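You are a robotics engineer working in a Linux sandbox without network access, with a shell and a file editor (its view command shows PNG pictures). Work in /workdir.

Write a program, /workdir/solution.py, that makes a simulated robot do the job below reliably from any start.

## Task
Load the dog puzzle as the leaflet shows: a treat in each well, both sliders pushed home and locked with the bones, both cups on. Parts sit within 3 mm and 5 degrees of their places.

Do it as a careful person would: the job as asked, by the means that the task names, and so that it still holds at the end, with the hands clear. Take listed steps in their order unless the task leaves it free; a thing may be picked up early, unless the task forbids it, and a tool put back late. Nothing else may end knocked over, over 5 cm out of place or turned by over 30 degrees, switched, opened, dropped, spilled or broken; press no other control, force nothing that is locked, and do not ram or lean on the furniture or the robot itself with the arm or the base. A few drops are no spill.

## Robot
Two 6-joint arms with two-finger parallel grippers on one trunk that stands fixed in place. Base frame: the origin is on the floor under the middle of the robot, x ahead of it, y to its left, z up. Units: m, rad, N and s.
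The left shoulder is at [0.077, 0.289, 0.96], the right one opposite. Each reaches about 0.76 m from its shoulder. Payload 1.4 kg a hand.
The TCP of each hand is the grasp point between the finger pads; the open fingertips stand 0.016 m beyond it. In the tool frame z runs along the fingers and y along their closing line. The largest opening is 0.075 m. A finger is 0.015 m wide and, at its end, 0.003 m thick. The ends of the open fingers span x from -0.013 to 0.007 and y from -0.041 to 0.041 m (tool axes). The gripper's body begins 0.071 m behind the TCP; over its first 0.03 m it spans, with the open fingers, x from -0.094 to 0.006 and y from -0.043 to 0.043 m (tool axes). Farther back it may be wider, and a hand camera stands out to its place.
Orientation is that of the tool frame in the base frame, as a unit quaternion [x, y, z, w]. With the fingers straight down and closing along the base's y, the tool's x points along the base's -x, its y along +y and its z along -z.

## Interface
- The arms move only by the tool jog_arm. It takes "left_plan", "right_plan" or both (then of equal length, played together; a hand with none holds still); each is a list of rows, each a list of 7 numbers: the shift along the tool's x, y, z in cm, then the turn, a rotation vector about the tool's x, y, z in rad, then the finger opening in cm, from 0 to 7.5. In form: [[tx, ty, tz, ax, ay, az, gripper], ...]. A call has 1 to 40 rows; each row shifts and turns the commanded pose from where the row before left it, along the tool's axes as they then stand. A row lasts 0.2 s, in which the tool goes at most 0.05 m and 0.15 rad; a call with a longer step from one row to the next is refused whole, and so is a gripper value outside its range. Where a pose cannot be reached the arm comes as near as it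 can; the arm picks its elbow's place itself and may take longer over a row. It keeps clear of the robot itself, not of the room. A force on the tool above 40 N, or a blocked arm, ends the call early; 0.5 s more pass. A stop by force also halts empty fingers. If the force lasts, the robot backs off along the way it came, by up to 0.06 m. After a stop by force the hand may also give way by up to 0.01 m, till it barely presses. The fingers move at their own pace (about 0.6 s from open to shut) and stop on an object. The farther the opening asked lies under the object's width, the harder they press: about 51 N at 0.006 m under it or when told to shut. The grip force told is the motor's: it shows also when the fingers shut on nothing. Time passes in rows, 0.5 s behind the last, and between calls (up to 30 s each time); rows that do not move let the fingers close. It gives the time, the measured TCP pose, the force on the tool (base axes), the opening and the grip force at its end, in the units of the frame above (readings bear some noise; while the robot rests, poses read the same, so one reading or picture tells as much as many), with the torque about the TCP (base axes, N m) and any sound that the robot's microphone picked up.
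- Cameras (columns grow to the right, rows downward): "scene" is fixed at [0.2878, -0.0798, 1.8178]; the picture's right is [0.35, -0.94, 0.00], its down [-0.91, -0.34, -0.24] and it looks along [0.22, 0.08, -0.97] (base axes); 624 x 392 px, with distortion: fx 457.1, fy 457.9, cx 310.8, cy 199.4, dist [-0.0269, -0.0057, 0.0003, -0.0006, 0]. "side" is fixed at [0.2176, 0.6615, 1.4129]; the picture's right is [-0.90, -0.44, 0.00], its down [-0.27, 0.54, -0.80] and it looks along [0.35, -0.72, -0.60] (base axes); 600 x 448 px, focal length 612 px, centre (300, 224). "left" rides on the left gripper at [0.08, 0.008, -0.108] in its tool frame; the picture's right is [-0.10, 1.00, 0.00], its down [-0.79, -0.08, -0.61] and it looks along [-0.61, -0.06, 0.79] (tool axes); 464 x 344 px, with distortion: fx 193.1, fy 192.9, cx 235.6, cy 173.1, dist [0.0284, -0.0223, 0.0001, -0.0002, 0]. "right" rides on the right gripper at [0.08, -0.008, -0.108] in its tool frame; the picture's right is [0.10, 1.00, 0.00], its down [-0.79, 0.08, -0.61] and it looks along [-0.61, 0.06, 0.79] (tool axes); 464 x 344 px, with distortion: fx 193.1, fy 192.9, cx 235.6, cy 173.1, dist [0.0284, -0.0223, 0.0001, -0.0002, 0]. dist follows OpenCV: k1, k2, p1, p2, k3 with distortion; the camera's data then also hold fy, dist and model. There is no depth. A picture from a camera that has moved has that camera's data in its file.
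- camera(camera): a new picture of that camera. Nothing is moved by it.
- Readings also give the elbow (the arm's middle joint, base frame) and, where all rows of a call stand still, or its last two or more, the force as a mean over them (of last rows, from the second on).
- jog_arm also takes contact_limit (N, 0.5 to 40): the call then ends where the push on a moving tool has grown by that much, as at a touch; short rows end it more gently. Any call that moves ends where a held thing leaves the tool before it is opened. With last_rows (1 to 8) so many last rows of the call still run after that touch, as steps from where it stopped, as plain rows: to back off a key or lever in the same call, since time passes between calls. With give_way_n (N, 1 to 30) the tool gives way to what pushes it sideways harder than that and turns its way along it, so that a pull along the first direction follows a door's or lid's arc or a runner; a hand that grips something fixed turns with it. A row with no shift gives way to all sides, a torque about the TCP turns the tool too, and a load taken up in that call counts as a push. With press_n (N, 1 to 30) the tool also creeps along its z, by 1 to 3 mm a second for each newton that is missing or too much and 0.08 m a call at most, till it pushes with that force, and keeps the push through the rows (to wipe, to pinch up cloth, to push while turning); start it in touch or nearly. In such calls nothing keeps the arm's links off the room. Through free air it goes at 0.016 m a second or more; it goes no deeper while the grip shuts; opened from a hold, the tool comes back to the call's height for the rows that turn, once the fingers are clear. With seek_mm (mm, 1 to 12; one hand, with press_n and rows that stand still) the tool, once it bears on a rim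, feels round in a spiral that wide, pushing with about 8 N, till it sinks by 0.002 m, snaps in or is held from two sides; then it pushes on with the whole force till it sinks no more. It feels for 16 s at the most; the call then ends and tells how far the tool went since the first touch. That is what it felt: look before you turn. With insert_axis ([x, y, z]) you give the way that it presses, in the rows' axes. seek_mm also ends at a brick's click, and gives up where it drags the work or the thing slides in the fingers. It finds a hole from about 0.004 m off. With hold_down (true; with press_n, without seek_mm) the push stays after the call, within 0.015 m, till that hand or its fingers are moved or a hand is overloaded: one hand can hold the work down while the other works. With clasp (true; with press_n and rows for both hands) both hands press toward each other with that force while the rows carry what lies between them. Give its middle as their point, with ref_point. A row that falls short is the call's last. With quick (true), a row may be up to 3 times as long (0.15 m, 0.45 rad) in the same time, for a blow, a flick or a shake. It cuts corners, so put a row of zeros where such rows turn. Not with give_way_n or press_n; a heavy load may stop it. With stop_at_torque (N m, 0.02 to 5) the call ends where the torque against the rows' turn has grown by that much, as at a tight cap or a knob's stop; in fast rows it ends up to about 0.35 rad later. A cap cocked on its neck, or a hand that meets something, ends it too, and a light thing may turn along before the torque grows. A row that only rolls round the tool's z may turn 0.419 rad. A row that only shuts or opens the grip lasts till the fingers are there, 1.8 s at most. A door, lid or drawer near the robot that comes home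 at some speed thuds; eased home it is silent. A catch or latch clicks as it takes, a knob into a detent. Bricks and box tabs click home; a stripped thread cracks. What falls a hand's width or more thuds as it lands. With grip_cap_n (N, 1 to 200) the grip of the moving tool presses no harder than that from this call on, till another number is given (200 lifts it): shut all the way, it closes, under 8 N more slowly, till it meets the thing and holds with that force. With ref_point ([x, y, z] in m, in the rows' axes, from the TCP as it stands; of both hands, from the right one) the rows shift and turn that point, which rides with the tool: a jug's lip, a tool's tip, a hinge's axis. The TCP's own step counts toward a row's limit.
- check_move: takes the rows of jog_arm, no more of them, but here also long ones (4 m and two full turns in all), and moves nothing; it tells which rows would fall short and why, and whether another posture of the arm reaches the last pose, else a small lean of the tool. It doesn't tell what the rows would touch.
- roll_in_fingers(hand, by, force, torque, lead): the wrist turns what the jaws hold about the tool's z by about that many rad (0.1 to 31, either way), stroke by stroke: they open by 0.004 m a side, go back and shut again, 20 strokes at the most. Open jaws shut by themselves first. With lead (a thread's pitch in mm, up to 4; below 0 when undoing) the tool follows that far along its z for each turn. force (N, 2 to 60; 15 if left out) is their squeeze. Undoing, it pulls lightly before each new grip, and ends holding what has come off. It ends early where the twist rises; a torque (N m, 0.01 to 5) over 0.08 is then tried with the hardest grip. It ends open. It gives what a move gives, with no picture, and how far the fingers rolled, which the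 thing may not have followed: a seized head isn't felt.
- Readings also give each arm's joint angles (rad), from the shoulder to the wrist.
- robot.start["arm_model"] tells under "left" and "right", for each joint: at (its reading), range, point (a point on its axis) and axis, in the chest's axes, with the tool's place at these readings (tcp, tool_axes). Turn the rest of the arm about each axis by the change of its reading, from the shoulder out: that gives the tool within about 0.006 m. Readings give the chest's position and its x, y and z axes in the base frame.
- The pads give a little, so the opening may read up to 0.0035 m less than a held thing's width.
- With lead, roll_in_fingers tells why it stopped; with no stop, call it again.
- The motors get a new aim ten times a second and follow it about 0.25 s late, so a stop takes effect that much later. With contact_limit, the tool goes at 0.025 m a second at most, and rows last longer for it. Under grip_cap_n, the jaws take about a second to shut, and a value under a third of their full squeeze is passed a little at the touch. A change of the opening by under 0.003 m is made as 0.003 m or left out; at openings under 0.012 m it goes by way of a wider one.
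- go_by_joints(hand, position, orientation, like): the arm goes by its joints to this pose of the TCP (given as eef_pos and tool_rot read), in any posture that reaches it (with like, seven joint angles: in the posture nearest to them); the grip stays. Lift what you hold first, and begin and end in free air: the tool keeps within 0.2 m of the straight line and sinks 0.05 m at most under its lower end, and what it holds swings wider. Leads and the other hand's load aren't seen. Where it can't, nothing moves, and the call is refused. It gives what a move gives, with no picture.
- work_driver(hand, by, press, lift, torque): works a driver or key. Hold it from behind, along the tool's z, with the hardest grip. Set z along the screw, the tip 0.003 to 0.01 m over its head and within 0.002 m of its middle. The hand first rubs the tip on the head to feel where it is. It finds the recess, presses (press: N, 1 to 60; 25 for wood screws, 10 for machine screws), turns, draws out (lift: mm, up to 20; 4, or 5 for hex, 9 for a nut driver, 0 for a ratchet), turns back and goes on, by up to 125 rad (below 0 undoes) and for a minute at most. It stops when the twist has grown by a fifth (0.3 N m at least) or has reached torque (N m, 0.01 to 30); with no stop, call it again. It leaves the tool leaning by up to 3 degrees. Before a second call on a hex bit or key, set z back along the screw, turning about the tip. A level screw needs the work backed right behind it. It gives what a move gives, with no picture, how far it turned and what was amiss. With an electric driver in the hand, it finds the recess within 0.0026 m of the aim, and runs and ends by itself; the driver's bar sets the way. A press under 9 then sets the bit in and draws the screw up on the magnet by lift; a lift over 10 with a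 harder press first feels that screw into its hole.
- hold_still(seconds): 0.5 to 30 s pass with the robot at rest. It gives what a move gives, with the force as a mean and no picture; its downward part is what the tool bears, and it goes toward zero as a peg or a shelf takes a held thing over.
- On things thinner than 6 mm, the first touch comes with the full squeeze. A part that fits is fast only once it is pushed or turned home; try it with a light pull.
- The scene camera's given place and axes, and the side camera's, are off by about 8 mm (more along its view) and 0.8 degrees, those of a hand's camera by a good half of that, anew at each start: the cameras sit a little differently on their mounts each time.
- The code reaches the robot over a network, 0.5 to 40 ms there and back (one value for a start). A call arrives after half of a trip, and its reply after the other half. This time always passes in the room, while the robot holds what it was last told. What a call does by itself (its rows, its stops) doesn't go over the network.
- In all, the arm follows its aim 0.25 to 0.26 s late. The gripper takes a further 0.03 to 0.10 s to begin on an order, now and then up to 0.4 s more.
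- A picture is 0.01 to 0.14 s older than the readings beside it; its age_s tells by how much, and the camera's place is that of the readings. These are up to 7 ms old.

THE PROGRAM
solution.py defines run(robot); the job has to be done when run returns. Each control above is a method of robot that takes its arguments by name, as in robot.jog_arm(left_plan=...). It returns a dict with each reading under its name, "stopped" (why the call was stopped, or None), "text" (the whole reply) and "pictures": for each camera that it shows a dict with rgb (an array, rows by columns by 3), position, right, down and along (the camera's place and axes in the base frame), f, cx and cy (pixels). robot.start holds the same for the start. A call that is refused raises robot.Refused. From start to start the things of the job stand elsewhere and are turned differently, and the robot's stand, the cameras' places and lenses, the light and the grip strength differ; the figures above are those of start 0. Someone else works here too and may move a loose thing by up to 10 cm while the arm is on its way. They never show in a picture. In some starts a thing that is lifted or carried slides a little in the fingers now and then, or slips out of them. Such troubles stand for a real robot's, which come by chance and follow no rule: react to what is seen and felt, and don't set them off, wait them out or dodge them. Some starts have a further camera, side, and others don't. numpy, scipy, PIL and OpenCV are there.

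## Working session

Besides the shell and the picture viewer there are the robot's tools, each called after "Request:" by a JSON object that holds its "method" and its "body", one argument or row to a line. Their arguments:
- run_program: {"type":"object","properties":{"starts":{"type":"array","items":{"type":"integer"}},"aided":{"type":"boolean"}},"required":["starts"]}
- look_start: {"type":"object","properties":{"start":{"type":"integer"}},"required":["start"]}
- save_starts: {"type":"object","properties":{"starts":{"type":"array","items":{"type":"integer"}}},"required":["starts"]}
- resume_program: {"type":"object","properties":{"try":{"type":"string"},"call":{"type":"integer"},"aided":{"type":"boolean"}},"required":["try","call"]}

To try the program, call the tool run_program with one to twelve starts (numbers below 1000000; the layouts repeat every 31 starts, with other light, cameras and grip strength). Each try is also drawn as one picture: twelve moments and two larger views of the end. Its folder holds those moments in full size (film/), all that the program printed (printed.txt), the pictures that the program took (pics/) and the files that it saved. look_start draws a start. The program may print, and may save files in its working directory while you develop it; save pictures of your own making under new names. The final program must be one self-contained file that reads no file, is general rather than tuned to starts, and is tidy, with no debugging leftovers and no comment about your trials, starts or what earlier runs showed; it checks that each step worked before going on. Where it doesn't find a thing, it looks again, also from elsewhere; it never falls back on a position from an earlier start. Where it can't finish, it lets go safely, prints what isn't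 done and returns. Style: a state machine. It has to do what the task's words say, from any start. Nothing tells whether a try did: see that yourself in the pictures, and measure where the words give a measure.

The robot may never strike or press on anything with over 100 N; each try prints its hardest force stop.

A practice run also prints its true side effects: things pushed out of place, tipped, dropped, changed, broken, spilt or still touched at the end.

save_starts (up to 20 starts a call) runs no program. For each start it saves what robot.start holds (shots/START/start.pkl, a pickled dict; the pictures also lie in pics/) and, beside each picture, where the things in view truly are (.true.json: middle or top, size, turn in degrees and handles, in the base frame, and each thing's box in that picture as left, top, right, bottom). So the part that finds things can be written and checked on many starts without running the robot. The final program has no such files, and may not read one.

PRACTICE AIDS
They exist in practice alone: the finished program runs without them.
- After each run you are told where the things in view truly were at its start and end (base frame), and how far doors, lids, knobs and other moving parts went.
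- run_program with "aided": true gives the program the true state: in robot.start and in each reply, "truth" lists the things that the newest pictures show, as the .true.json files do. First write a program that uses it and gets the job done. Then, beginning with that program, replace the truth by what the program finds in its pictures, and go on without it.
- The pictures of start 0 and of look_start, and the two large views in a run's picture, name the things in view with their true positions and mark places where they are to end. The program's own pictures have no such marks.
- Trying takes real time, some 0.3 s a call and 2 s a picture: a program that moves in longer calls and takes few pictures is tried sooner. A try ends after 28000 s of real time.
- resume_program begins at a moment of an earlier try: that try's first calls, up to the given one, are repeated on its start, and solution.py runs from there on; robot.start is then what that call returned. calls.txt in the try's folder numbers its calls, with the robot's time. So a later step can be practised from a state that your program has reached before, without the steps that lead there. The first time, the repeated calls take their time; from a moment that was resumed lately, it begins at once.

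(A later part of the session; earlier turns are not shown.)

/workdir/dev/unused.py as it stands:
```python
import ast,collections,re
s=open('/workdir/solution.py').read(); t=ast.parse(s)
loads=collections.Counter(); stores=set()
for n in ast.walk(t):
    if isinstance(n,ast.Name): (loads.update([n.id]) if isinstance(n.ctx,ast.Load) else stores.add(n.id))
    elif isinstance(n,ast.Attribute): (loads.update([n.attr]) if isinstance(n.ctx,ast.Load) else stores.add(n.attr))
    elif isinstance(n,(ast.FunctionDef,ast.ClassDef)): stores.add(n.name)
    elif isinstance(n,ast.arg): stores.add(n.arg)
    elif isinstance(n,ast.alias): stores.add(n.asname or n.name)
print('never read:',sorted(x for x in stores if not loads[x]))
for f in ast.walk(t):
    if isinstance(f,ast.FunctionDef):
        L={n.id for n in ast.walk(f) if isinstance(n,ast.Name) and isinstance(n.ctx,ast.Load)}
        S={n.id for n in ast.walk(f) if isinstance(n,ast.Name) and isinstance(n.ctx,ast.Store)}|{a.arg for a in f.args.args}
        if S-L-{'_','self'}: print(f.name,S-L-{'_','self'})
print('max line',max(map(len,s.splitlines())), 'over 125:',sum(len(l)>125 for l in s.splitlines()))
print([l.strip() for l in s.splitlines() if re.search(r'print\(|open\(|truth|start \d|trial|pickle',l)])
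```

```bash
cd /workdir && ls runs | tail -20 && tail -60 runs/044_start1067/log.txt
```

```text
039_start1063
039_start1064
039_start1065
039_start1069
040_start1066
040_start1067
040_start1068
040_start1070
040_start1071
040_start1072
040_start1073
040_start1074
040_start1075
040_start1076
040_start1077
040_start1078
041_start1067
042_start1067
043_start1067
044_start1067
[51] call 146 t=919 LIFT
    move l to [318.5  83.7 877.6] err [-1.   0.5 -1.2] 0.14deg F [-0.5, 0.4, -1.2] op 20.9
    pic 147 board 309 0.84 jump 0.12deg 0.5mm
    held 141 m0.69 n1 [-0.1  0.   0.   0.2  0.1 -0.3]
[52] call 148 t=921 CARRY
    move l to [414.2 264.2 874.3] err [-2.6 -0.3 -0.8] 0.49deg F [-4.5, 0.2, -1.1] op 20.9
    pic 149 board 290 0.72 jump 0.28deg 1.0mm
    held 137 m0.65 n1 [-0.   0.1  0.  -0.  -0.1  0.2]
    to left cup
[53] call 150 t=925 INSERT
    move l to [414.3 266.8 829.5] err [-1.2 -0.4  1.6] 0.34deg F [-0.3, -0.3, 0.6] op 20.9
    pic 151 board 253 0.80 jump 0.22deg 0.5mm
    held 132 m0.67 n1 [ 0.   0.1 -0.  -0.   0.1 -0.1] off [ 0.3  6.2  0.2 -2.7  2.2 15.2]
    move l to [414.2 266.7 829.3] err [-0.3  0.2  0.1] 0.35deg F [-0.2, 0.5, 1.1] op 20.9
    pic 153 board 256 0.79 jump 0.04deg 0.2mm
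    held 133 m0.67 n1 [-0.  -0.1  0.   0.  -0.   0. ] off [-0.2  6.6  0.3 -2.7  0.4 14.3]
    move l to [414.3 266.7 821.4] err [-2.1 -0.5 -0.9] 0.33deg F [-1.4, 0.2, 0.9] op 20.9
    move l to [414.5 272.9 820.9] err [ 0.4 -1.7 -1.4] 0.28deg F [-0.8, -1.1, -0.1] op 20.9
    move l to [414.3 267.3 816.2] err [ 0.9 -1.4 -0.5] 0.65deg F [-2.7, 0.7, 0.2] op 20.9
    move l to [414.2 265.1 813. ] err [1.  0.9 2.7] 0.38deg F [4.7, 0.3, 4.4] op 20.9
    pic 158 board 223 0.76 jump 0.05deg 0.5mm
    held 105 m0.63 n1 [ 0.  -0.7 -0.  -0.1 -0.1  0.1] off [-0.9  0.2  0.2  1.1 -1.5  0.2]
[54] call 159 t=939 RELEASE
    grip 29.9 -> 29.9 F 0.0
    move l to [413.  264.3 845.8] err [-0.3 -0.3  0.4] 0.10deg F [4.2, 0.8, -1.6] op 29.9
[55] call 161 t=942 CHOOSE
[56] call 161 t=942 INSPECT
    move l to [423.8 264.2 866. ] err [-0.7 -1.1 -0.1] 0.26deg F [1.2, 0.4, -0.2] op 74.7
    pic 162 board 290 0.76 jump 0.21deg 0.4mm
    inslot left cup m0.75 [-0.  -0.   0.  -0.8  1.3 -0. ] seats True slant 24
[57] call 163 t=944 CHOOSE
[58] call 163 t=944 REVIEW
[59] call 163 t=944 CHOOSE
[60] call 163 t=944 INSPECT
    move l to [518.8 263.7 847.2] err [-1.8 -0.2 -0.7] 0.19deg F [-1.8, -0.3, -0.4] op 74.7
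    pic 164 board 280 0.78 jump 0.17deg 0.2mm
    inslot left bone m0.69 [ 0.  -0.   0.5 -0.3 -0.3 -0. ] seats True slant 24
[61] call 165 t=947 CHOOSE
[62] call 165 t=947 INSPECT
    move l to [530.9 118.2 847.4] err [-1.1  0.1 -0.8] 0.26deg F [-2.5, 0.5, -0.6] op 74.7
    pic 167 board 185 0.76 jump 0.09deg 0.5mm
    inslot right bone m0.76 [ 0.   0.  -0.2 -0.  -1.   0. ] seats True slant 30
[63] call 168 t=953 CHOOSE
[64] call 168 t=953 INSPECT
    move l to [425.  265.2 866. ] err [-0.4  0.1 -1.3] 0.39deg F [-2.6, -0.5, -1.1] op 74.7
    pic 169 board 290 0.73 jump 0.21deg 1.0mm
    inslot left cup m0.71 [-0.   0.  -0.  -0.8  1.3 -0. ] seats True slant 23
[65] call 170 t=957 CHOOSE
[66] call 170 t=957 INSPECT
    move l to [448.1  91.3 866. ] err [ 0.3 -0.4  0.6] 0.28deg F [-2.5, 2.1, -0.6] op 74.7
    pic 171 board 290 0.73 jump 0.06deg 0.2mm
    inslot right cup m0.77 [-0.   0.  -0.  -0.8 -0.5 -0. ] seats True slant 23
[67] call 172 t=961 CHOOSE
[68] call 172 t=961 FINISH
    move l to [283.6 430.6 955.5] err [-1.4 -0.   1.1] 0.15deg F [1.3, 0.1, 0.1] op 74.7
The puzzle is loaded.
left [[13.9, -2.5, 1.0, 26.6, 55.6, -24.9], [-0.0, -0.0, 0.0, -0.0, 0.0, -0.0], [0.0, 9.0, 25.7, 13.6, 7.7, 0.0], [2.0, 0.5, 0.1, 0.5, 1.1, 1.0], [3.8, -11.3, 0.3, 4.9, 4.5, -2.9], [-2.5, -2.1, 3.2, -0.5, 3.5, 1.3]] [ 0.5  3.5 -6.   2.2  0.9  1.6  2.2  6.7  3.7  5.2  4.2  2.8]
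right [[-9.1, 1.5, -0.0, 25.5, -6.2, 2.4], [-0.0, 0.0, 0.0, 0.0, 0.0, -0.0], [0.0, 10.6, 23.6, 7.9, 18.3, 0.0], [1.9, 0.5, 0.7, 0.7, 0.5, 0.7], [-1.5, -16.8, -0.1, 2.1, 1.5, -3.0], [4.0, -3.3, -5.5, -3.1, -4.8, -6.7]] [-0.9 -1.  -1.6  1.4  0.2  0.7  2.5  6.4  2.3  3.9  2.8  2.1]
END truth OK t1 t2 t2 t2 s1/0 s1/0 b1/1 b1/0 c1/0 c1/0
END cpu 34s clock 966.0 calls 174 pics 55
```

```bash
cd /workdir && cat build.sh && ./build.sh && python3 dev/unused.py && wc solution.py && diff bak/solution_039.py solution.py
```

```text
#!/bin/sh
# build.sh [dev]
cd /workdir
cat src/*.py > solution.py
[ "$1" = dev ] && cat dev/devtail.py >> solution.py
python3 -m py_compile solution.py; rm -rf __pycache__; wc -l solution.py
2184 solution.py
never read: ['_', 'approach', 'calibrate', 'choose', 'finish', 'inspect', 'lift', 'push', 'recover', 'review', 'search', 'survey']
face_seen {'ray'}
max line 129 over 125: 4
['print(f"{state.name.lower()} ended early: {trouble}")', 'print("Not done: " + ", ".join(missing) if missing else "The puzzle is loaded.")']
  2184  13749 109087 solution.py
848a849,852
> class Landed(Trouble):
>     """The hand, or what it holds, came down on something above its goal."""
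> 
> 
1002c1006
<             raise Trouble("something is under the hand")
---
>             raise Landed("something is under the hand")
1389c1393,1399
<     aside: bool = False         # whether the part is only taken out of the way
---
>     aside: bool = False         # whether the part only goes to a free spot
>     setbacks: int = 0           # how often something went wrong while it was held
> 
>     def set_back(self):
>         """After a second setback the part is put down and taken anew."""
>         self.setbacks += 1
>         self.aside |= self.setbacks > 1
1804a1815,1816
>         elif fit.merit < FAINT and kind not in FALLEN:
>             self.plan.set_back()
1998c2010
<         if apart(held, self.held)[1] > 6 * DEG:
---
>         if apart(held, self.held)[1] > 6 * DEG or self.plan.aside and self.slot is not None:
2012a2025
>         """Lower the part till it stands. One that has had a setback may hang lower than it seems to."""
2014c2027,2032
<         self.arm.lower(raised(goal, 8 * MM))
---
>         try:
>             self.arm.lower(raised(goal, 8 * MM))
>         except Landed:
>             if not self.plan.setbacks:
>                 raise
>             goal = raised(self.arm.pose(), 4 * MM)
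2027c2045
<             if not self.sees_board() or norm(arm.miss(tool(steps[0]))) > 15 * MM:
---
>             if not self.board_seen or norm(arm.miss(tool(steps[0]))) > 15 * MM:
2051c2069
<         self.plan.aside = tries % 3 == 2
---
>         self.plan.aside |= tries % 3 == 2
2135a2154,2155
>             self.world.snags.append(self.arm.pose())
>             self.plan.set_back()
```

```bash
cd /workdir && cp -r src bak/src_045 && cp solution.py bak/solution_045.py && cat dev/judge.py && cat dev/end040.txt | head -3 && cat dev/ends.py
```

```text
"""judge.py FILE: rows 'start | board x y yaw | t x y z; s x y z yaw; b ...; c ...' (mm, deg) -> offsets from the homes."""
import sys, numpy as np
H={'t':[(s*112,46,755) for s in(1,-1)]+[(s*87.9,-48.2,766) for s in(1,-1)],'s':[(s*112.8,46,777) for s in(1,-1)],
   'b':[(s*73.5,46,770) for s in(1,-1)],'c':[(s*87.9,-48.2,790) for s in(1,-1)]}
for row in open(sys.argv[1]):
    if not row.strip(): continue
    n,b,ps=row.split('|'); bx,by,a=map(float,b.split()); c,s=np.cos(np.radians(a)),np.sin(np.radians(a)); out=[]; used=set(); worst=0; ok=True
    for p in sorted(ps.split(';'),key=lambda p:'tsbc'.index(p.split()[0])):
        k,*v=p.split(); v=list(map(float,v)); dx,dy=v[0]-bx,v[1]-by; q=np.array([c*dx+s*dy,-s*dx+c*dy])
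        i=min(range(len(H[k])),key=lambda i:np.hypot(*(q-H[k][i][:2]))); d=np.hypot(*(q-H[k][i][:2])); used.add((k,i))
        yaw=abs((v[3]-a+90)%180-90) if len(v)>3 else 0
        good=d<=3 and abs(v[2]-H[k][i][2])<=1 and yaw<=5; ok&=good; worst=max(worst,d)
        out.append(f'{k}{d:.1f}'+(f'/{yaw:.0f}' if len(v)>3 else '')+('' if good else '!'))
    print(n,'OK ' if ok and len(used)==10 else 'BAD',f'worst {worst:.1f}',' '.join(out))
1066|490 185 -90|t 537 298 755;t 441 273 766;t 442 97 766;t 536 73 755;s 537 72 777 90;c 443 98 790;b 535 258 770 -90;s 537 298 777 90;c 443 272 790;b 537 111 770 90
1067|480 185 -82|t 420 266 766;t 508 302 755;t 446 91 766;t 543 82 755;s 542 80 777 -82;c 571 -70 766;b 516 265 770 -81;s 510 304 777 98;c 571 -190 766;b 320 -4 757 51
1068|540 135 -90|t 588 22 755;t 492 47 766;t 492 223 766;t 586 247 755;s 586 22 777 -90;c 493 224 790;b 586 208 770 90;s 587 248 777 90;c 493 46 790;b 586 62 770 -90
import cv2,glob,sys,numpy as np
ims=[]
for d in sorted(glob.glob(f'/workdir/runs/{sys.argv[1]}_*')):
    im=cv2.imread(sorted(glob.glob(d+'/film/11_*'))[0]); b,g,r=[im[...,k].astype(int) for k in range(3)]
    m=((g-r>25)&(b-r>20)).astype(np.uint8); n,l,st,c=cv2.connectedComponentsWithStats(cv2.morphologyEx(m,cv2.MORPH_CLOSE,np.ones((7,7))))
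    x,y=c[1+st[1:,4].argmax()]; k=320/190
    im=cv2.warpAffine(im,np.array([[k,0,160-k*x],[0,k,160-k*y]]),(320,320),flags=cv2.INTER_CUBIC)
    cv2.putText(im,d.split('start')[1],(4,18),0,.6,(255,255,255),2); ims.append(im)
ims+=[0*ims[0]]*(-len(ims)%4)
cv2.imwrite('/workdir/v/ends.png',np.vstack([np.hstack(ims[k:k+4]) for k in range(0,len(ims),4)]))
```

Request:
{"method": "run_program", "body": {
  "starts": [1079,1080,1081,1082,1083,1084,1085,1086,1098,1099,1100,1105]
}}

```text
start 1079: the program ran to its end; ended at 882 s after 441 calls; force stops 0; side effects: none; picture: runs/045_start1079/film.png
truly, at the start (base frame, m): dog puzzle board middle [0.49, 0.185, 0.757], turned -90.0 degrees; liver treat middle [0.408, -0.053, 0.75], turned -87.0 degrees; liver treat middle [0.406, -0.098, 0.75], turned -159.0 degrees; liver treat middle [0.431, -0.156, 0.75], turned -90.0 degrees; liver treat middle [0.312, -0.205, 0.746], turned 112.0 degrees; puzzle slider middle [0.499, -0.062, 0.757], turned -90.0 degrees; puzzle cup middle [0.571, -0.07, 0.766], turned -90.0 degrees; locking bone middle [0.487, -0.13, 0.765], turned -90.0 degrees; puzzle slider middle [0.499, -0.198, 0.757], turned -90.0 degrees; puzzle cup middle [0.571, -0.19, 0.766], turned -90.0 degrees; locking bone middle [0.639, -0.128, 0.761], turned 53.0 degrees; puzzle parts tray middle [0.505, -0.13, 0.746], turned -90.0 degrees
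truly, at the end (base frame, m): dog puzzle board middle [0.49, 0.185, 0.757], turned -90.0 degrees; liver treat middle [0.442, 0.097, 0.766], turned -117.0 degrees; liver treat middle [0.536, 0.297, 0.755], turned -158.0 degrees; liver treat middle [0.442, 0.273, 0.766], turned -29.0 degrees; liver treat middle [0.536, 0.073, 0.755], turned 173.0 degrees; puzzle slider middle [0.537, 0.072, 0.777], turned -90.0 degrees; puzzle cup middle [0.442, 0.272, 0.79], turned -29.0 degrees; locking bone middle [0.536, 0.258, 0.77], turned 90.0 degrees; puzzle slider middle [0.536, 0.298, 0.777], turned 90.0 degrees; puzzle cup middle [0.443, 0.098, 0.79], turned -59.0 degrees; locking bone middle [0.535, 0.112, 0.77], turned 90.0 degrees; small yellow t-shirt middle [0.562, 0.541, 0.774], its own corners (two of the hem, then the upper outer ends) [[0.562, 0.472, 0.742], [0.562, 0.529, 0.741], [0.656, 0.57, 0.741], [0.48, 0.482, 0.745]], the middle of its top edge [0.567, 0.632, 0.741], 21% lying open; puzzle parts tray middle [0.505, -0.13, 0.746], turned -90.0 degrees
The puzzle is loaded.

start 1080: the program ran to its end; ended at 1699 s after 747 calls; force stops 0; side effects: none; picture: runs/045_start1080/film.png
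truly, at the start (base frame, m): dog puzzle board middle [0.494, 0.083, 0.757], turned -101.0 degrees; liver treat middle [0.462, -0.162, 0.75], turned -40.0 degrees; liver treat middle [0.481, -0.204, 0.75], turned -90.0 degrees; liver treat middle [0.481, -0.256, 0.75], turned -90.0 degrees; liver treat middle [0.392, -0.137, 0.746], turned 102.0 degrees; puzzle slider middle [0.549, -0.162, 0.757], turned -90.0 degrees; puzzle cup middle [0.621, -0.17, 0.766], turned -90.0 degrees; locking bone middle [0.537, -0.23, 0.765], turned -90.0 degrees; puzzle slider middle [0.549, -0.298, 0.757], turned -90.0 degrees; puzzle cup middle [0.641, -0.313, 0.766], turned 136.0 degrees; locking bone middle [0.729, -0.28, 0.761], turned -55.0 degrees
truly, at the end (base frame, m): dog puzzle board middle [0.494, 0.083, 0.757], turned -101.0 degrees; liver treat middle [0.519, -0.036, 0.755], turned -32.0 degrees; liver treat middle [0.43, 0.007, 0.766], turned -21.0 degrees; liver treat middle [0.463, 0.177, 0.766], turned -21.0 degrees; liver treat middle [0.56, 0.185, 0.755], turned 172.0 degrees; puzzle slider middle [0.519, -0.037, 0.777], turned -101.0 degrees; puzzle cup middle [0.431, 0.005, 0.79], turned -60.0 degrees; locking bone middle [0.552, 0.147, 0.77], turned 79.0 degrees; puzzle slider middle [0.56, 0.185, 0.777], turned -101.0 degrees; puzzle cup middle [0.462, 0.178, 0.79], turned -163.0 degrees; locking bone middle [0.526, 0.002, 0.77], turned 79.0 degrees; small yellow t-shirt middle [0.612, 0.441, 0.774], its own corners (two of the hem, then the upper outer ends) [[0.612, 0.372, 0.742], [0.612, 0.429, 0.741], [0.706, 0.47, 0.741], [0.53, 0.382, 0.745]], the middle of its top edge [0.617, 0.532, 0.741], 21% lying open; puzzle parts tray middle [0.555,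 -0.23, 0.746], turned -90.0 degrees
truly, parts that move: napkin drawer slides from 0 (shut) to 296 (open) mm: 0 at the start, 0 to 0 on the way, 0 at the end
search ended early: stopped in row 11 (left hand): the arm was blocked; the commanded pose is now the measured one
search ended early: stopped in row 15 (left hand): the arm was blocked; the commanded pose is now the measured one
search ended early: stopped in row 28 (left hand): the arm was blocked; the commanded pose is now the measured one
The puzzle is loaded.

start 1081: the program ran to its end; ended at 996 s after 503 calls; force stops 0; side effects: none; picture: runs/045_start1081/film.png
truly, at the start (base frame, m): dog puzzle board middle [0.49, 0.135, 0.757], turned -90.0 degrees; liver treat middle [0.412, -0.114, 0.75], turned 157.0 degrees; liver treat middle [0.431, -0.154, 0.75], turned -90.0 degrees; liver treat middle [0.431, -0.206, 0.75], turned -90.0 degrees; liver treat middle [0.405, -0.277, 0.75], turned -176.0 degrees; puzzle slider middle [0.499, -0.112, 0.757], turned -90.0 degrees; puzzle cup middle [0.571, -0.12, 0.766], turned -90.0 degrees; locking bone middle [0.487, -0.18, 0.765], turned -90.0 degrees; puzzle slider middle [0.499, -0.248, 0.757], turned -90.0 degrees; puzzle cup middle [0.571, -0.24, 0.766], turned -90.0 degrees; locking bone middle [0.56, -0.18, 0.765], turned -90.0 degrees; puzzle parts tray middle [0.505, -0.18, 0.746], turned -90.0 degrees
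truly, at the end (base frame, m): dog puzzle board middle [0.49, 0.135, 0.757], turned -90.0 degrees; liver treat middle [0.535, 0.247, 0.755], turned 157.0 degrees; liver treat middle [0.441, 0.046, 0.766], turned -20.0 degrees; liver treat middle [0.442, 0.222, 0.766], turned -20.0 degrees; liver treat middle [0.535, 0.023, 0.755], turned -47.0 degrees; puzzle slider middle [0.535, 0.022, 0.777], turned -90.0 degrees; puzzle cup middle [0.442, 0.222, 0.79], turned -111.0 degrees; locking bone middle [0.536, 0.209, 0.77], turned -90.0 degrees; puzzle slider middle [0.536, 0.248, 0.777], turned -90.0 degrees; puzzle cup middle [0.442, 0.048, 0.79], turned -20.0 degrees; locking bone middle [0.536, 0.061, 0.77], turned -91.0 degrees; small yellow t-shirt middle [0.562, 0.491, 0.774], its own corners (two of the hem, then the upper outer ends) [[0.562, 0.422, 0.742], [0.562, 0.479, 0.741], [0.656, 0.52, 0.741], [0.48, 0.432, 0.745]], the middle of its top edge [0.567, 0.582, 0.741], 21% lying open; puzzle parts tray middle [0.505, -0.18, 0.746], turned -90.0 degrees
grasp ended early: the treat is not between the fingers
The puzzle is loaded.

start 1082: the program ran to its end; ended at 851 s after 446 calls; force stops 0; side effects: none; picture: runs/045_start1082/film.png
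truly, at the start (base frame, m): dog puzzle board middle [0.432, 0.189, 0.757], turned -32.0 degrees; liver treat middle [0.431, -0.052, 0.75], turned -90.0 degrees; liver treat middle [0.431, -0.104, 0.75], turned -90.0 degrees; liver treat middle [0.431, -0.156, 0.75], turned -90.0 degrees; liver treat middle [0.288, -0.107, 0.746], turned -97.0 degrees; puzzle slider middle [0.499, -0.062, 0.757], turned -90.0 degrees; puzzle cup middle [0.571, -0.07, 0.766], turned -90.0 degrees; locking bone middle [0.487, -0.13, 0.765], turned -90.0 degrees; puzzle slider middle [0.499, -0.198, 0.757], turned -90.0 degrees; puzzle cup middle [0.676, -0.189, 0.762], turned -60.0 degrees; locking bone middle [0.56, -0.13, 0.765], turned -90.0 degrees; puzzle parts tray middle [0.505, -0.13, 0.746], turned -90.0 degrees
truly, at the end (base frame, m): dog puzzle board middle [0.432, 0.189, 0.757], turned -32.0 degrees; liver treat middle [0.48, 0.101, 0.766], turned -72.0 degrees; liver treat middle [0.361, 0.286, 0.755], turned 7.0 degrees; liver treat middle [0.551, 0.168, 0.755], turned -3.0 degrees; liver treat middle [0.332, 0.194, 0.766], turned -139.0 degrees; puzzle slider middle [0.361, 0.288, 0.777], turned -32.0 degrees; puzzle cup middle [0.481, 0.102, 0.79], turned -62.0 degrees; locking bone middle [0.395, 0.267, 0.77], turned -31.0 degrees; puzzle slider middle [0.553, 0.168, 0.777], turned -32.0 degrees; puzzle cup middle [0.333, 0.195, 0.79], turned -3.0 degrees; locking bone middle [0.519, 0.189, 0.77], turned -31.0 degrees; small yellow t-shirt middle [0.562, 0.541, 0.774], its own corners (two of the hem, then the upper outer ends) [[0.562, 0.472, 0.742], [0.562, 0.529, 0.741], [0.656, 0.57, 0.741], [0.48, 0.482, 0.745]], the middle of its top edge [0.567, 0.632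, 0.741], 21% lying open; puzzle parts tray middle [0.505, -0.13, 0.746], turned -90.0 degrees
The puzzle is loaded.

start 1083: the program ran to its end; ended at 978 s after 490 calls; force stops 0; side effects: none; picture: runs/045_start1083/film.png
truly, at the start (base frame, m): dog puzzle board middle [0.49, 0.185, 0.757], turned -90.0 degrees; liver treat middle [0.431, -0.052, 0.75], turned -90.0 degrees; liver treat middle [0.431, -0.104, 0.75], turned -90.0 degrees; liver treat middle [0.431, -0.156, 0.75], turned -90.0 degrees; liver treat middle [0.371, -0.143, 0.746], turned -144.0 degrees; puzzle slider middle [0.499, -0.062, 0.757], turned -90.0 degrees; puzzle cup middle [0.571, -0.07, 0.766], turned -90.0 degrees; locking bone middle [0.487, -0.13, 0.765], turned -90.0 degrees; puzzle slider middle [0.499, -0.198, 0.757], turned -90.0 degrees; puzzle cup middle [0.566, -0.173, 0.766], turned 179.0 degrees; locking bone middle [0.654, -0.177, 0.761], turned -168.0 degrees; puzzle parts tray middle [0.505, -0.13, 0.746], turned -90.0 degrees
truly, at the end (base frame, m): dog puzzle board middle [0.49, 0.185, 0.757], turned -90.0 degrees; liver treat middle [0.537, 0.297, 0.755], turned -50.0 degrees; liver treat middle [0.441, 0.097, 0.766], turned -70.0 degrees; liver treat middle [0.443, 0.271, 0.766], turned -10.0 degrees; liver treat middle [0.535, 0.073, 0.755], turned -142.0 degrees; puzzle slider middle [0.537, 0.072, 0.777], turned -90.0 degrees; puzzle cup middle [0.442, 0.273, 0.79], turned -35.0 degrees; locking bone middle [0.536, 0.258, 0.77], turned 90.0 degrees; puzzle slider middle [0.536, 0.298, 0.777], turned 90.0 degrees; puzzle cup middle [0.442, 0.098, 0.79], turned -141.0 degrees; locking bone middle [0.536, 0.111,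 0.77], turned -91.0 degrees; small yellow t-shirt middle [0.562, 0.541, 0.774], its own corners (two of the hem, then the upper outer ends) [[0.562, 0.472, 0.742], [0.562, 0.529, 0.741], [0.656, 0.57, 0.741], [0.48, 0.482, 0.745]], the middle of its top edge [0.567, 0.632, 0.741], 21% lying open; puzzle parts tray middle [0.505, -0.13, 0.746], turned -90.0 degrees
set_down ended early: stopped in row 5 (right hand): the held thing left the tool; the commanded pose is now the measured one
The puzzle is loaded.

start 1084: the program ran to its end; ended at 864 s after 435 calls; force stops 0; side effects: none; picture: runs/045_start1084/film.png
truly, at the start (base frame, m): dog puzzle board middle [0.49, 0.085, 0.757], turned -90.0 degrees; liver treat middle [0.431, -0.152, 0.75], turned -90.0 degrees; liver treat middle [0.411, -0.207, 0.75], turned -23.0 degrees; liver treat middle [0.431, -0.256, 0.75], turned -90.0 degrees; liver treat middle [0.359, -0.259, 0.746], turned -20.0 degrees; puzzle slider middle [0.499, -0.162, 0.757], turned -90.0 degrees; puzzle cup middle [0.572, -0.195, 0.766], turned 171.0 degrees; locking bone middle [0.505, -0.23, 0.765], turned 82.0 degrees; puzzle slider middle [0.499, -0.298, 0.757], turned -90.0 degrees; puzzle cup middle [0.571, -0.29, 0.766], turned -90.0 degrees; locking bone middle [0.675, -0.294, 0.761], turned 176.0 degrees; puzzle parts tray middle [0.505, -0.23, 0.746], turned -90.0 degrees
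truly, at the end (base frame, m): dog puzzle board middle [0.49, 0.085, 0.757], turned -90.0 degrees; liver treat middle [0.536, -0.027, 0.755], turned -90.0 degrees; liver treat middle [0.537, 0.197, 0.755], turned 35.0 degrees; liver treat middle [0.441, -0.003, 0.766], turned -21.0 degrees; liver treat middle [0.443, 0.172, 0.766], turned 38.0 degrees; puzzle slider middle [0.537, 0.198, 0.777], turned -90.0 degrees; puzzle cup middle [0.441, 0.172, 0.79], turned 151.0 degrees; locking bone middle [0.536, 0.011, 0.77], turned 90.0 degrees; puzzle slider middle [0.537, -0.028, 0.777], turned -90.0 degrees; puzzle cup middle [0.442, -0.002, 0.79], turned -34.0 degrees; locking bone middle [0.536, 0.158, 0.77], turned -90.0 degrees; small yellow t-shirt middle [0.562, 0.441, 0.774], its own corners (two of the hem, then the upper outer ends) [[0.562, 0.372, 0.742], [0.562, 0.429, 0.741], [0.656, 0.47, 0.741], [0.48, 0.382, 0.745]], the middle of its top edge [0.567, 0.532, 0.741], 21% lying open; puzzle parts tray middle [0.505, -0.23, 0.746], turned -90.0 degrees
grasp ended early: the treat is not between the fingers
The puzzle is loaded.

start 1085: the program ran to its end; ended at 986 s after 485 calls; force stops 0; side effects: none; picture: runs/045_start1085/film.png
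truly, at the start (base frame, m): dog puzzle board middle [0.526, 0.186, 0.757], turned -93.0 degrees; liver treat middle [0.487, -0.042, 0.75], turned 102.0 degrees; liver treat middle [0.489, -0.114, 0.75], turned 125.0 degrees; liver treat middle [0.481, -0.156, 0.75], turned -90.0 degrees; liver treat middle [0.428, -0.023, 0.746], turned 163.0 degrees; puzzle slider middle [0.549, -0.062, 0.757], turned -90.0 degrees; puzzle cup middle [0.621, -0.07, 0.766], turned -90.0 degrees; locking bone middle [0.537, -0.13, 0.765], turned -90.0 degrees; puzzle slider middle [0.549, -0.198, 0.757], turned -90.0 degrees; puzzle cup middle [0.721, -0.206, 0.762], turned -168.0 degrees; locking bone middle [0.682, -0.132, 0.761], turned -96.0 degrees; puzzle parts tray middle [0.555, -0.13, 0.746], turned -90.0 degrees
truly, at the end (base frame, m): dog puzzle board middle [0.526, 0.186, 0.757], turned -93.0 degrees; liver treat middle [0.483, 0.275, 0.766], turned 135.0 degrees; liver treat middle [0.474, 0.1, 0.766], turned 131.0 degrees; liver treat middle [0.567, 0.071, 0.755], turned -53.0 degrees; liver treat middle [0.578, 0.295, 0.755], turned 163.0 degrees; puzzle slider middle [0.565, 0.07, 0.777], turned -93.0 degrees; puzzle cup middle [0.473, 0.101, 0.79], turned -63.0 degrees; locking bone middle [0.575, 0.256, 0.77], turned 87.0 degrees; puzzle slider middle [0.578, 0.296, 0.777], turned 87.0 degrees; puzzle cup middle [0.482, 0.275, 0.79], turned -90.0 degrees; locking bone middle [0.569, 0.11, 0.77], turned 88.0 degrees; small yellow t-shirt middle [0.612, 0.541, 0.774], its own corners (two of the hem, then the upper outer ends) [[0.612, 0.472, 0.742], [0.612, 0.529, 0.741], [0.706, 0.57, 0.741], [0.53, 0.482, 0.745]], the middle of its top edge [0.617, 0.632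, 0.741], 21% lying open
The puzzle is loaded.

start 1086: the program ran to its end; ended at 892 s after 463 calls; force stops 0; side effects: none; picture: runs/045_start1086/film.png
truly, at the start (base frame, m): dog puzzle board middle [0.467, 0.189, 0.757], turned -98.0 degrees; liver treat middle [0.45, -0.039, 0.75], turned -110.0 degrees; liver treat middle [0.431, -0.104, 0.75], turned -90.0 degrees; liver treat middle [0.411, -0.147, 0.75], turned 27.0 degrees; liver treat middle [0.351, -0.072, 0.746], turned 84.0 degrees; puzzle slider middle [0.499, -0.062, 0.757], turned -90.0 degrees; puzzle cup middle [0.571, -0.07, 0.766], turned -90.0 degrees; locking bone middle [0.487, -0.13, 0.765], turned -90.0 degrees; puzzle slider middle [0.499, -0.198, 0.757], turned -90.0 degrees; puzzle cup middle [0.661, -0.198, 0.762], turned -11.0 degrees; locking bone middle [0.639, -0.126, 0.761], turned 115.0 degrees; puzzle parts tray middle [0.505, -0.13, 0.746], turned -90.0 degrees
truly, at the end (base frame, m): dog puzzle board middle [0.467, 0.189, 0.757], turned -98.0 degrees; liver treat middle [0.497, 0.072, 0.755], turned -98.0 degrees; liver treat middle [0.432, 0.282, 0.766], turned -38.0 degrees; liver treat middle [0.528, 0.295, 0.755], turned 129.0 degrees; liver treat middle [0.409, 0.108, 0.766], turned 96.0 degrees; puzzle slider middle [0.498, 0.071, 0.777], turned -98.0 degrees; puzzle cup middle [0.408, 0.108, 0.79], turned -67.0 degrees; locking bone middle [0.522, 0.256, 0.77], turned 83.0 degrees; puzzle slider middle [0.528, 0.295, 0.777], turned 82.0 degrees; puzzle cup middle [0.432, 0.283, 0.79], turned 81.0 degrees; locking bone middle [0.502, 0.111, 0.77], turned -98.0 degrees; small yellow t-shirt middle [0.562, 0.541, 0.774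], its own corners (two of the hem, then the upper outer ends) [[0.562, 0.472, 0.742], [0.562, 0.529, 0.741], [0.656, 0.57, 0.741], [0.48, 0.482, 0.745]], the middle of its top edge [0.567, 0.632, 0.741], 21% lying open; puzzle parts tray middle [0.505, -0.13, 0.746], turned -90.0 degrees
The puzzle is loaded.

start 1098: the program ran to its end; ended at 981 s after 492 calls; force stops 0; side effects: none; picture: runs/045_start1098/film.png
truly, at the start (base frame, m): dog puzzle board middle [0.48, 0.185, 0.757], turned -82.0 degrees; liver treat middle [0.413, -0.047, 0.75], turned 179.0 degrees; liver treat middle [0.431, -0.104, 0.75], turned -90.0 degrees; liver treat middle [0.431, -0.156, 0.75], turned -90.0 degrees; liver treat middle [0.416, -0.21, 0.75], turned -62.0 degrees; puzzle slider middle [0.499, -0.062, 0.757], turned -90.0 degrees; puzzle cup middle [0.571, -0.07, 0.766], turned -90.0 degrees; locking bone middle [0.487, -0.13, 0.765], turned -90.0 degrees; puzzle slider middle [0.499, -0.198, 0.757], turned -90.0 degrees; puzzle cup middle [0.571, -0.19, 0.766], turned -90.0 degrees; locking bone middle [0.671, -0.185, 0.761], turned 23.0 degrees; puzzle parts tray middle [0.505, -0.13, 0.746], turned -90.0 degrees
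truly, at the end (base frame, m): dog puzzle board middle [0.543, 0.183, 0.757], turned -80.0 degrees; liver treat middle [0.48, 0.261, 0.766], turned 179.0 degrees; liver treat middle [0.571, 0.3, 0.755], turned -41.0 degrees; liver treat middle [0.609, 0.08, 0.755], turned -51.0 degrees; liver treat middle [0.511, 0.087, 0.766], turned 7.0 degrees; puzzle slider middle [0.57, 0.302, 0.777], turned -80.0 degrees; puzzle cup middle [0.512, 0.088, 0.79], turned -70.0 degrees; locking bone middle [0.576, 0.263, 0.77], turned 100.0 degrees; puzzle slider middle [0.607, 0.079, 0.777], turned -80.0 degrees; puzzle cup middle [0.482, 0.263, 0.79], turned -11.0 degrees; locking bone middle [0.601, 0.119, 0.77], turned 99.0 degrees; small yellow t-shirt middle [0.562, 0.541, 0.774], its own corners (two of the hem, then the upper outer ends) [[0.562, 0.472, 0.742], [0.562, 0.529, 0.741], [0.656, 0.57, 0.741], [0.48, 0.482, 0.745]], the middle of its top edge [0.567, 0.632, 0.741], 21% lying open; puzzle parts tray middle [0.505, -0.13, 0.746], turned -90.0 degrees
The puzzle is loaded.

start 1099: the program ran to its end; ended at 1243 s after 632 calls; force stops 0; side effects: none; picture: runs/045_start1099/film.png
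truly, at the start (base frame, m): dog puzzle board middle [0.54, 0.135, 0.757], turned -90.0 degrees; liver treat middle [0.456, -0.115, 0.75], turned 76.0 degrees; liver treat middle [0.481, -0.154, 0.75], turned -90.0 degrees; liver treat middle [0.481, -0.206, 0.75], turned -90.0 degrees; liver treat middle [0.398, -0.185, 0.746], turned -49.0 degrees; puzzle slider middle [0.549, -0.112, 0.757], turned -90.0 degrees; puzzle cup middle [0.621, -0.12, 0.766], turned -90.0 degrees; locking bone middle [0.537, -0.18, 0.765], turned -90.0 degrees; puzzle slider middle [0.549, -0.248, 0.757], turned -90.0 degrees; puzzle cup middle [0.621, -0.24, 0.766], turned -90.0 degrees; locking bone middle [0.726, -0.245, 0.761], turned 75.0 degrees; puzzle parts tray middle [0.555, -0.18, 0.746], turned -90.0 degrees
truly, at the end (base frame, m): dog puzzle board middle [0.54, 0.135, 0.757], turned -90.0 degrees; liver treat middle [0.586, 0.023, 0.755], turned 86.0 degrees; liver treat middle [0.492, 0.048, 0.766], turned -61.0 degrees; liver treat middle [0.492, 0.223, 0.766], turned -30.0 degrees; liver treat middle [0.586, 0.247, 0.755], turned 60.0 degrees; puzzle slider middle [0.585, 0.022, 0.777], turned -90.0 degrees; puzzle cup middle [0.491, 0.222, 0.79], turned -82.0 degrees; locking bone middle [0.586, 0.208, 0.77], turned 90.0 degrees; puzzle slider middle [0.587, 0.248, 0.777], turned -90.0 degrees; puzzle cup middle [0.491, 0.048, 0.79], turned -51.0 degrees; locking bone middle [0.586, 0.061, 0.77], turned -90.0 degrees; small yellow t-shirt middle [0.612, 0.491, 0.774], its own corners (two of the hem, then the upper outer ends) [[0.612, 0.422, 0.742], [0.612, 0.479, 0.741], [0.706, 0.52, 0.741], [0.53, 0.432, 0.745]], the middle of its top edge [0.617, 0.582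, 0.741], 21% lying open; puzzle parts tray middle [0.555, -0.18, 0.746], turned -90.0 degrees
grasp ended early: the treat is not between the fingers
The puzzle is loaded.

start 1100: the program ran to its end; ended at 925 s after 476 calls; force stops 0; side effects: none; picture: runs/045_start1100/film.png
truly, at the start (base frame, m): dog puzzle board middle [0.47, 0.083, 0.757], turned -174.0 degrees; liver treat middle [0.447, -0.145, 0.75], turned -45.0 degrees; liver treat middle [0.431, -0.204, 0.75], turned -90.0 degrees; liver treat middle [0.431, -0.256, 0.75], turned -90.0 degrees; liver treat middle [0.329, -0.211, 0.746], turned 98.0 degrees; puzzle slider middle [0.505, -0.155, 0.757], turned 85.0 degrees; puzzle cup middle [0.582, -0.159, 0.766], turned 7.0 degrees; locking bone middle [0.487, -0.23, 0.765], turned -90.0 degrees; puzzle slider middle [0.499, -0.298, 0.757], turned -90.0 degrees; puzzle cup middle [0.571, -0.29, 0.766], turned -90.0 degrees; locking bone middle [0.638, -0.224, 0.761], turned -97.0 degrees; puzzle parts tray middle [0.505, -0.23, 0.746], turned -90.0 degrees
truly, at the end (base frame, m): dog puzzle board middle [0.47, 0.083, 0.757], turned -174.0 degrees; liver treat middle [0.363, 0.027, 0.755], turned 71.0 degrees; liver treat middle [0.376, 0.124, 0.766], turned 136.0 degrees; liver treat middle [0.552, 0.14, 0.766], turned 167.0 degrees; liver treat middle [0.586, 0.05, 0.755], turned 145.0 degrees; puzzle slider middle [0.587, 0.049, 0.777], turned -174.0 degrees; puzzle cup middle [0.553, 0.14, 0.79], turned -123.0 degrees; locking bone middle [0.401, 0.03, 0.77], turned 6.0 degrees; puzzle slider middle [0.362, 0.026, 0.777], turned 6.0 degrees; puzzle cup middle [0.378, 0.122, 0.79], turned 26.0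 degrees; locking bone middle [0.547, 0.045, 0.77], turned 6.0 degrees; small yellow t-shirt middle [0.562, 0.441, 0.774], its own corners (two of the hem, then the upper outer ends) [[0.562, 0.372, 0.742], [0.562, 0.429, 0.741], [0.656, 0.47, 0.741], [0.48, 0.382, 0.745]], the middle of its top edge [0.567, 0.532, 0.741], 21% lying open; puzzle parts tray middle [0.505, -0.23, 0.746], turned -90.0 degrees
The puzzle is loaded.

start 1105: the program ran to its end; ended at 1185 s after 583 calls; force stops 0; side effects: none; picture: runs/045_start1105/film.png
truly, at the start (base frame, m): dog puzzle board middle [0.484, 0.184, 0.757], turned -77.0 degrees; liver treat middle [0.481, -0.052, 0.75], turned -90.0 degrees; liver treat middle [0.481, -0.104, 0.75], turned -90.0 degrees; liver treat middle [0.481, -0.156, 0.75], turned -90.0 degrees; liver treat middle [0.484, -0.235, 0.75], turned 175.0 degrees; puzzle slider middle [0.55, -0.041, 0.757], turned -120.0 degrees; puzzle cup middle [0.621, -0.07, 0.766], turned -90.0 degrees; locking bone middle [0.537, -0.13, 0.765], turned -90.0 degrees; puzzle slider middle [0.549, -0.198, 0.757], turned -90.0 degrees; puzzle cup middle [0.724, -0.202, 0.762], turned 94.0 degrees; locking bone middle [0.61, -0.13, 0.765], turned -90.0 degrees; puzzle parts tray middle [0.555, -0.13, 0.746], turned -90.0 degrees
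truly, at the end (base frame, m): dog puzzle board middle [0.484, 0.184, 0.757], turned -77.0 degrees; liver treat middle [0.417, 0.259, 0.766], turned -58.0 degrees; liver treat middle [0.457, 0.088, 0.766], turned -68.0 degrees; liver treat middle [0.504, 0.305, 0.755], turned -8.0 degrees; liver treat middle [0.555, 0.085, 0.755], turned 177.0 degrees; puzzle slider middle [0.555, 0.085, 0.777], turned -77.0 degrees; puzzle cup middle [0.417, 0.259, 0.79], turned -18.0 degrees; locking bone middle [0.512, 0.267, 0.77], turned 103.0 degrees; puzzle slider middle [0.504, 0.305, 0.777], turned 103.0 degrees; puzzle cup middle [0.457, 0.086, 0.79], turned 156.0 degrees; locking bone middle [0.546, 0.123, 0.77], turned 103.0 degrees; small yellow t-shirt middle [0.612, 0.541, 0.774], its own corners (two of the hem, then the upper outer ends) [[0.612, 0.472, 0.742], [0.612, 0.529, 0.741], [0.706, 0.57, 0.741], [0.53, 0.482, 0.745]], the middle of its top edge [0.617, 0.632, 0.741], 21% lying open; puzzle parts tray middle [0.555, -0.13, 0.746], turned -90.0 degrees
The puzzle is loaded.
```

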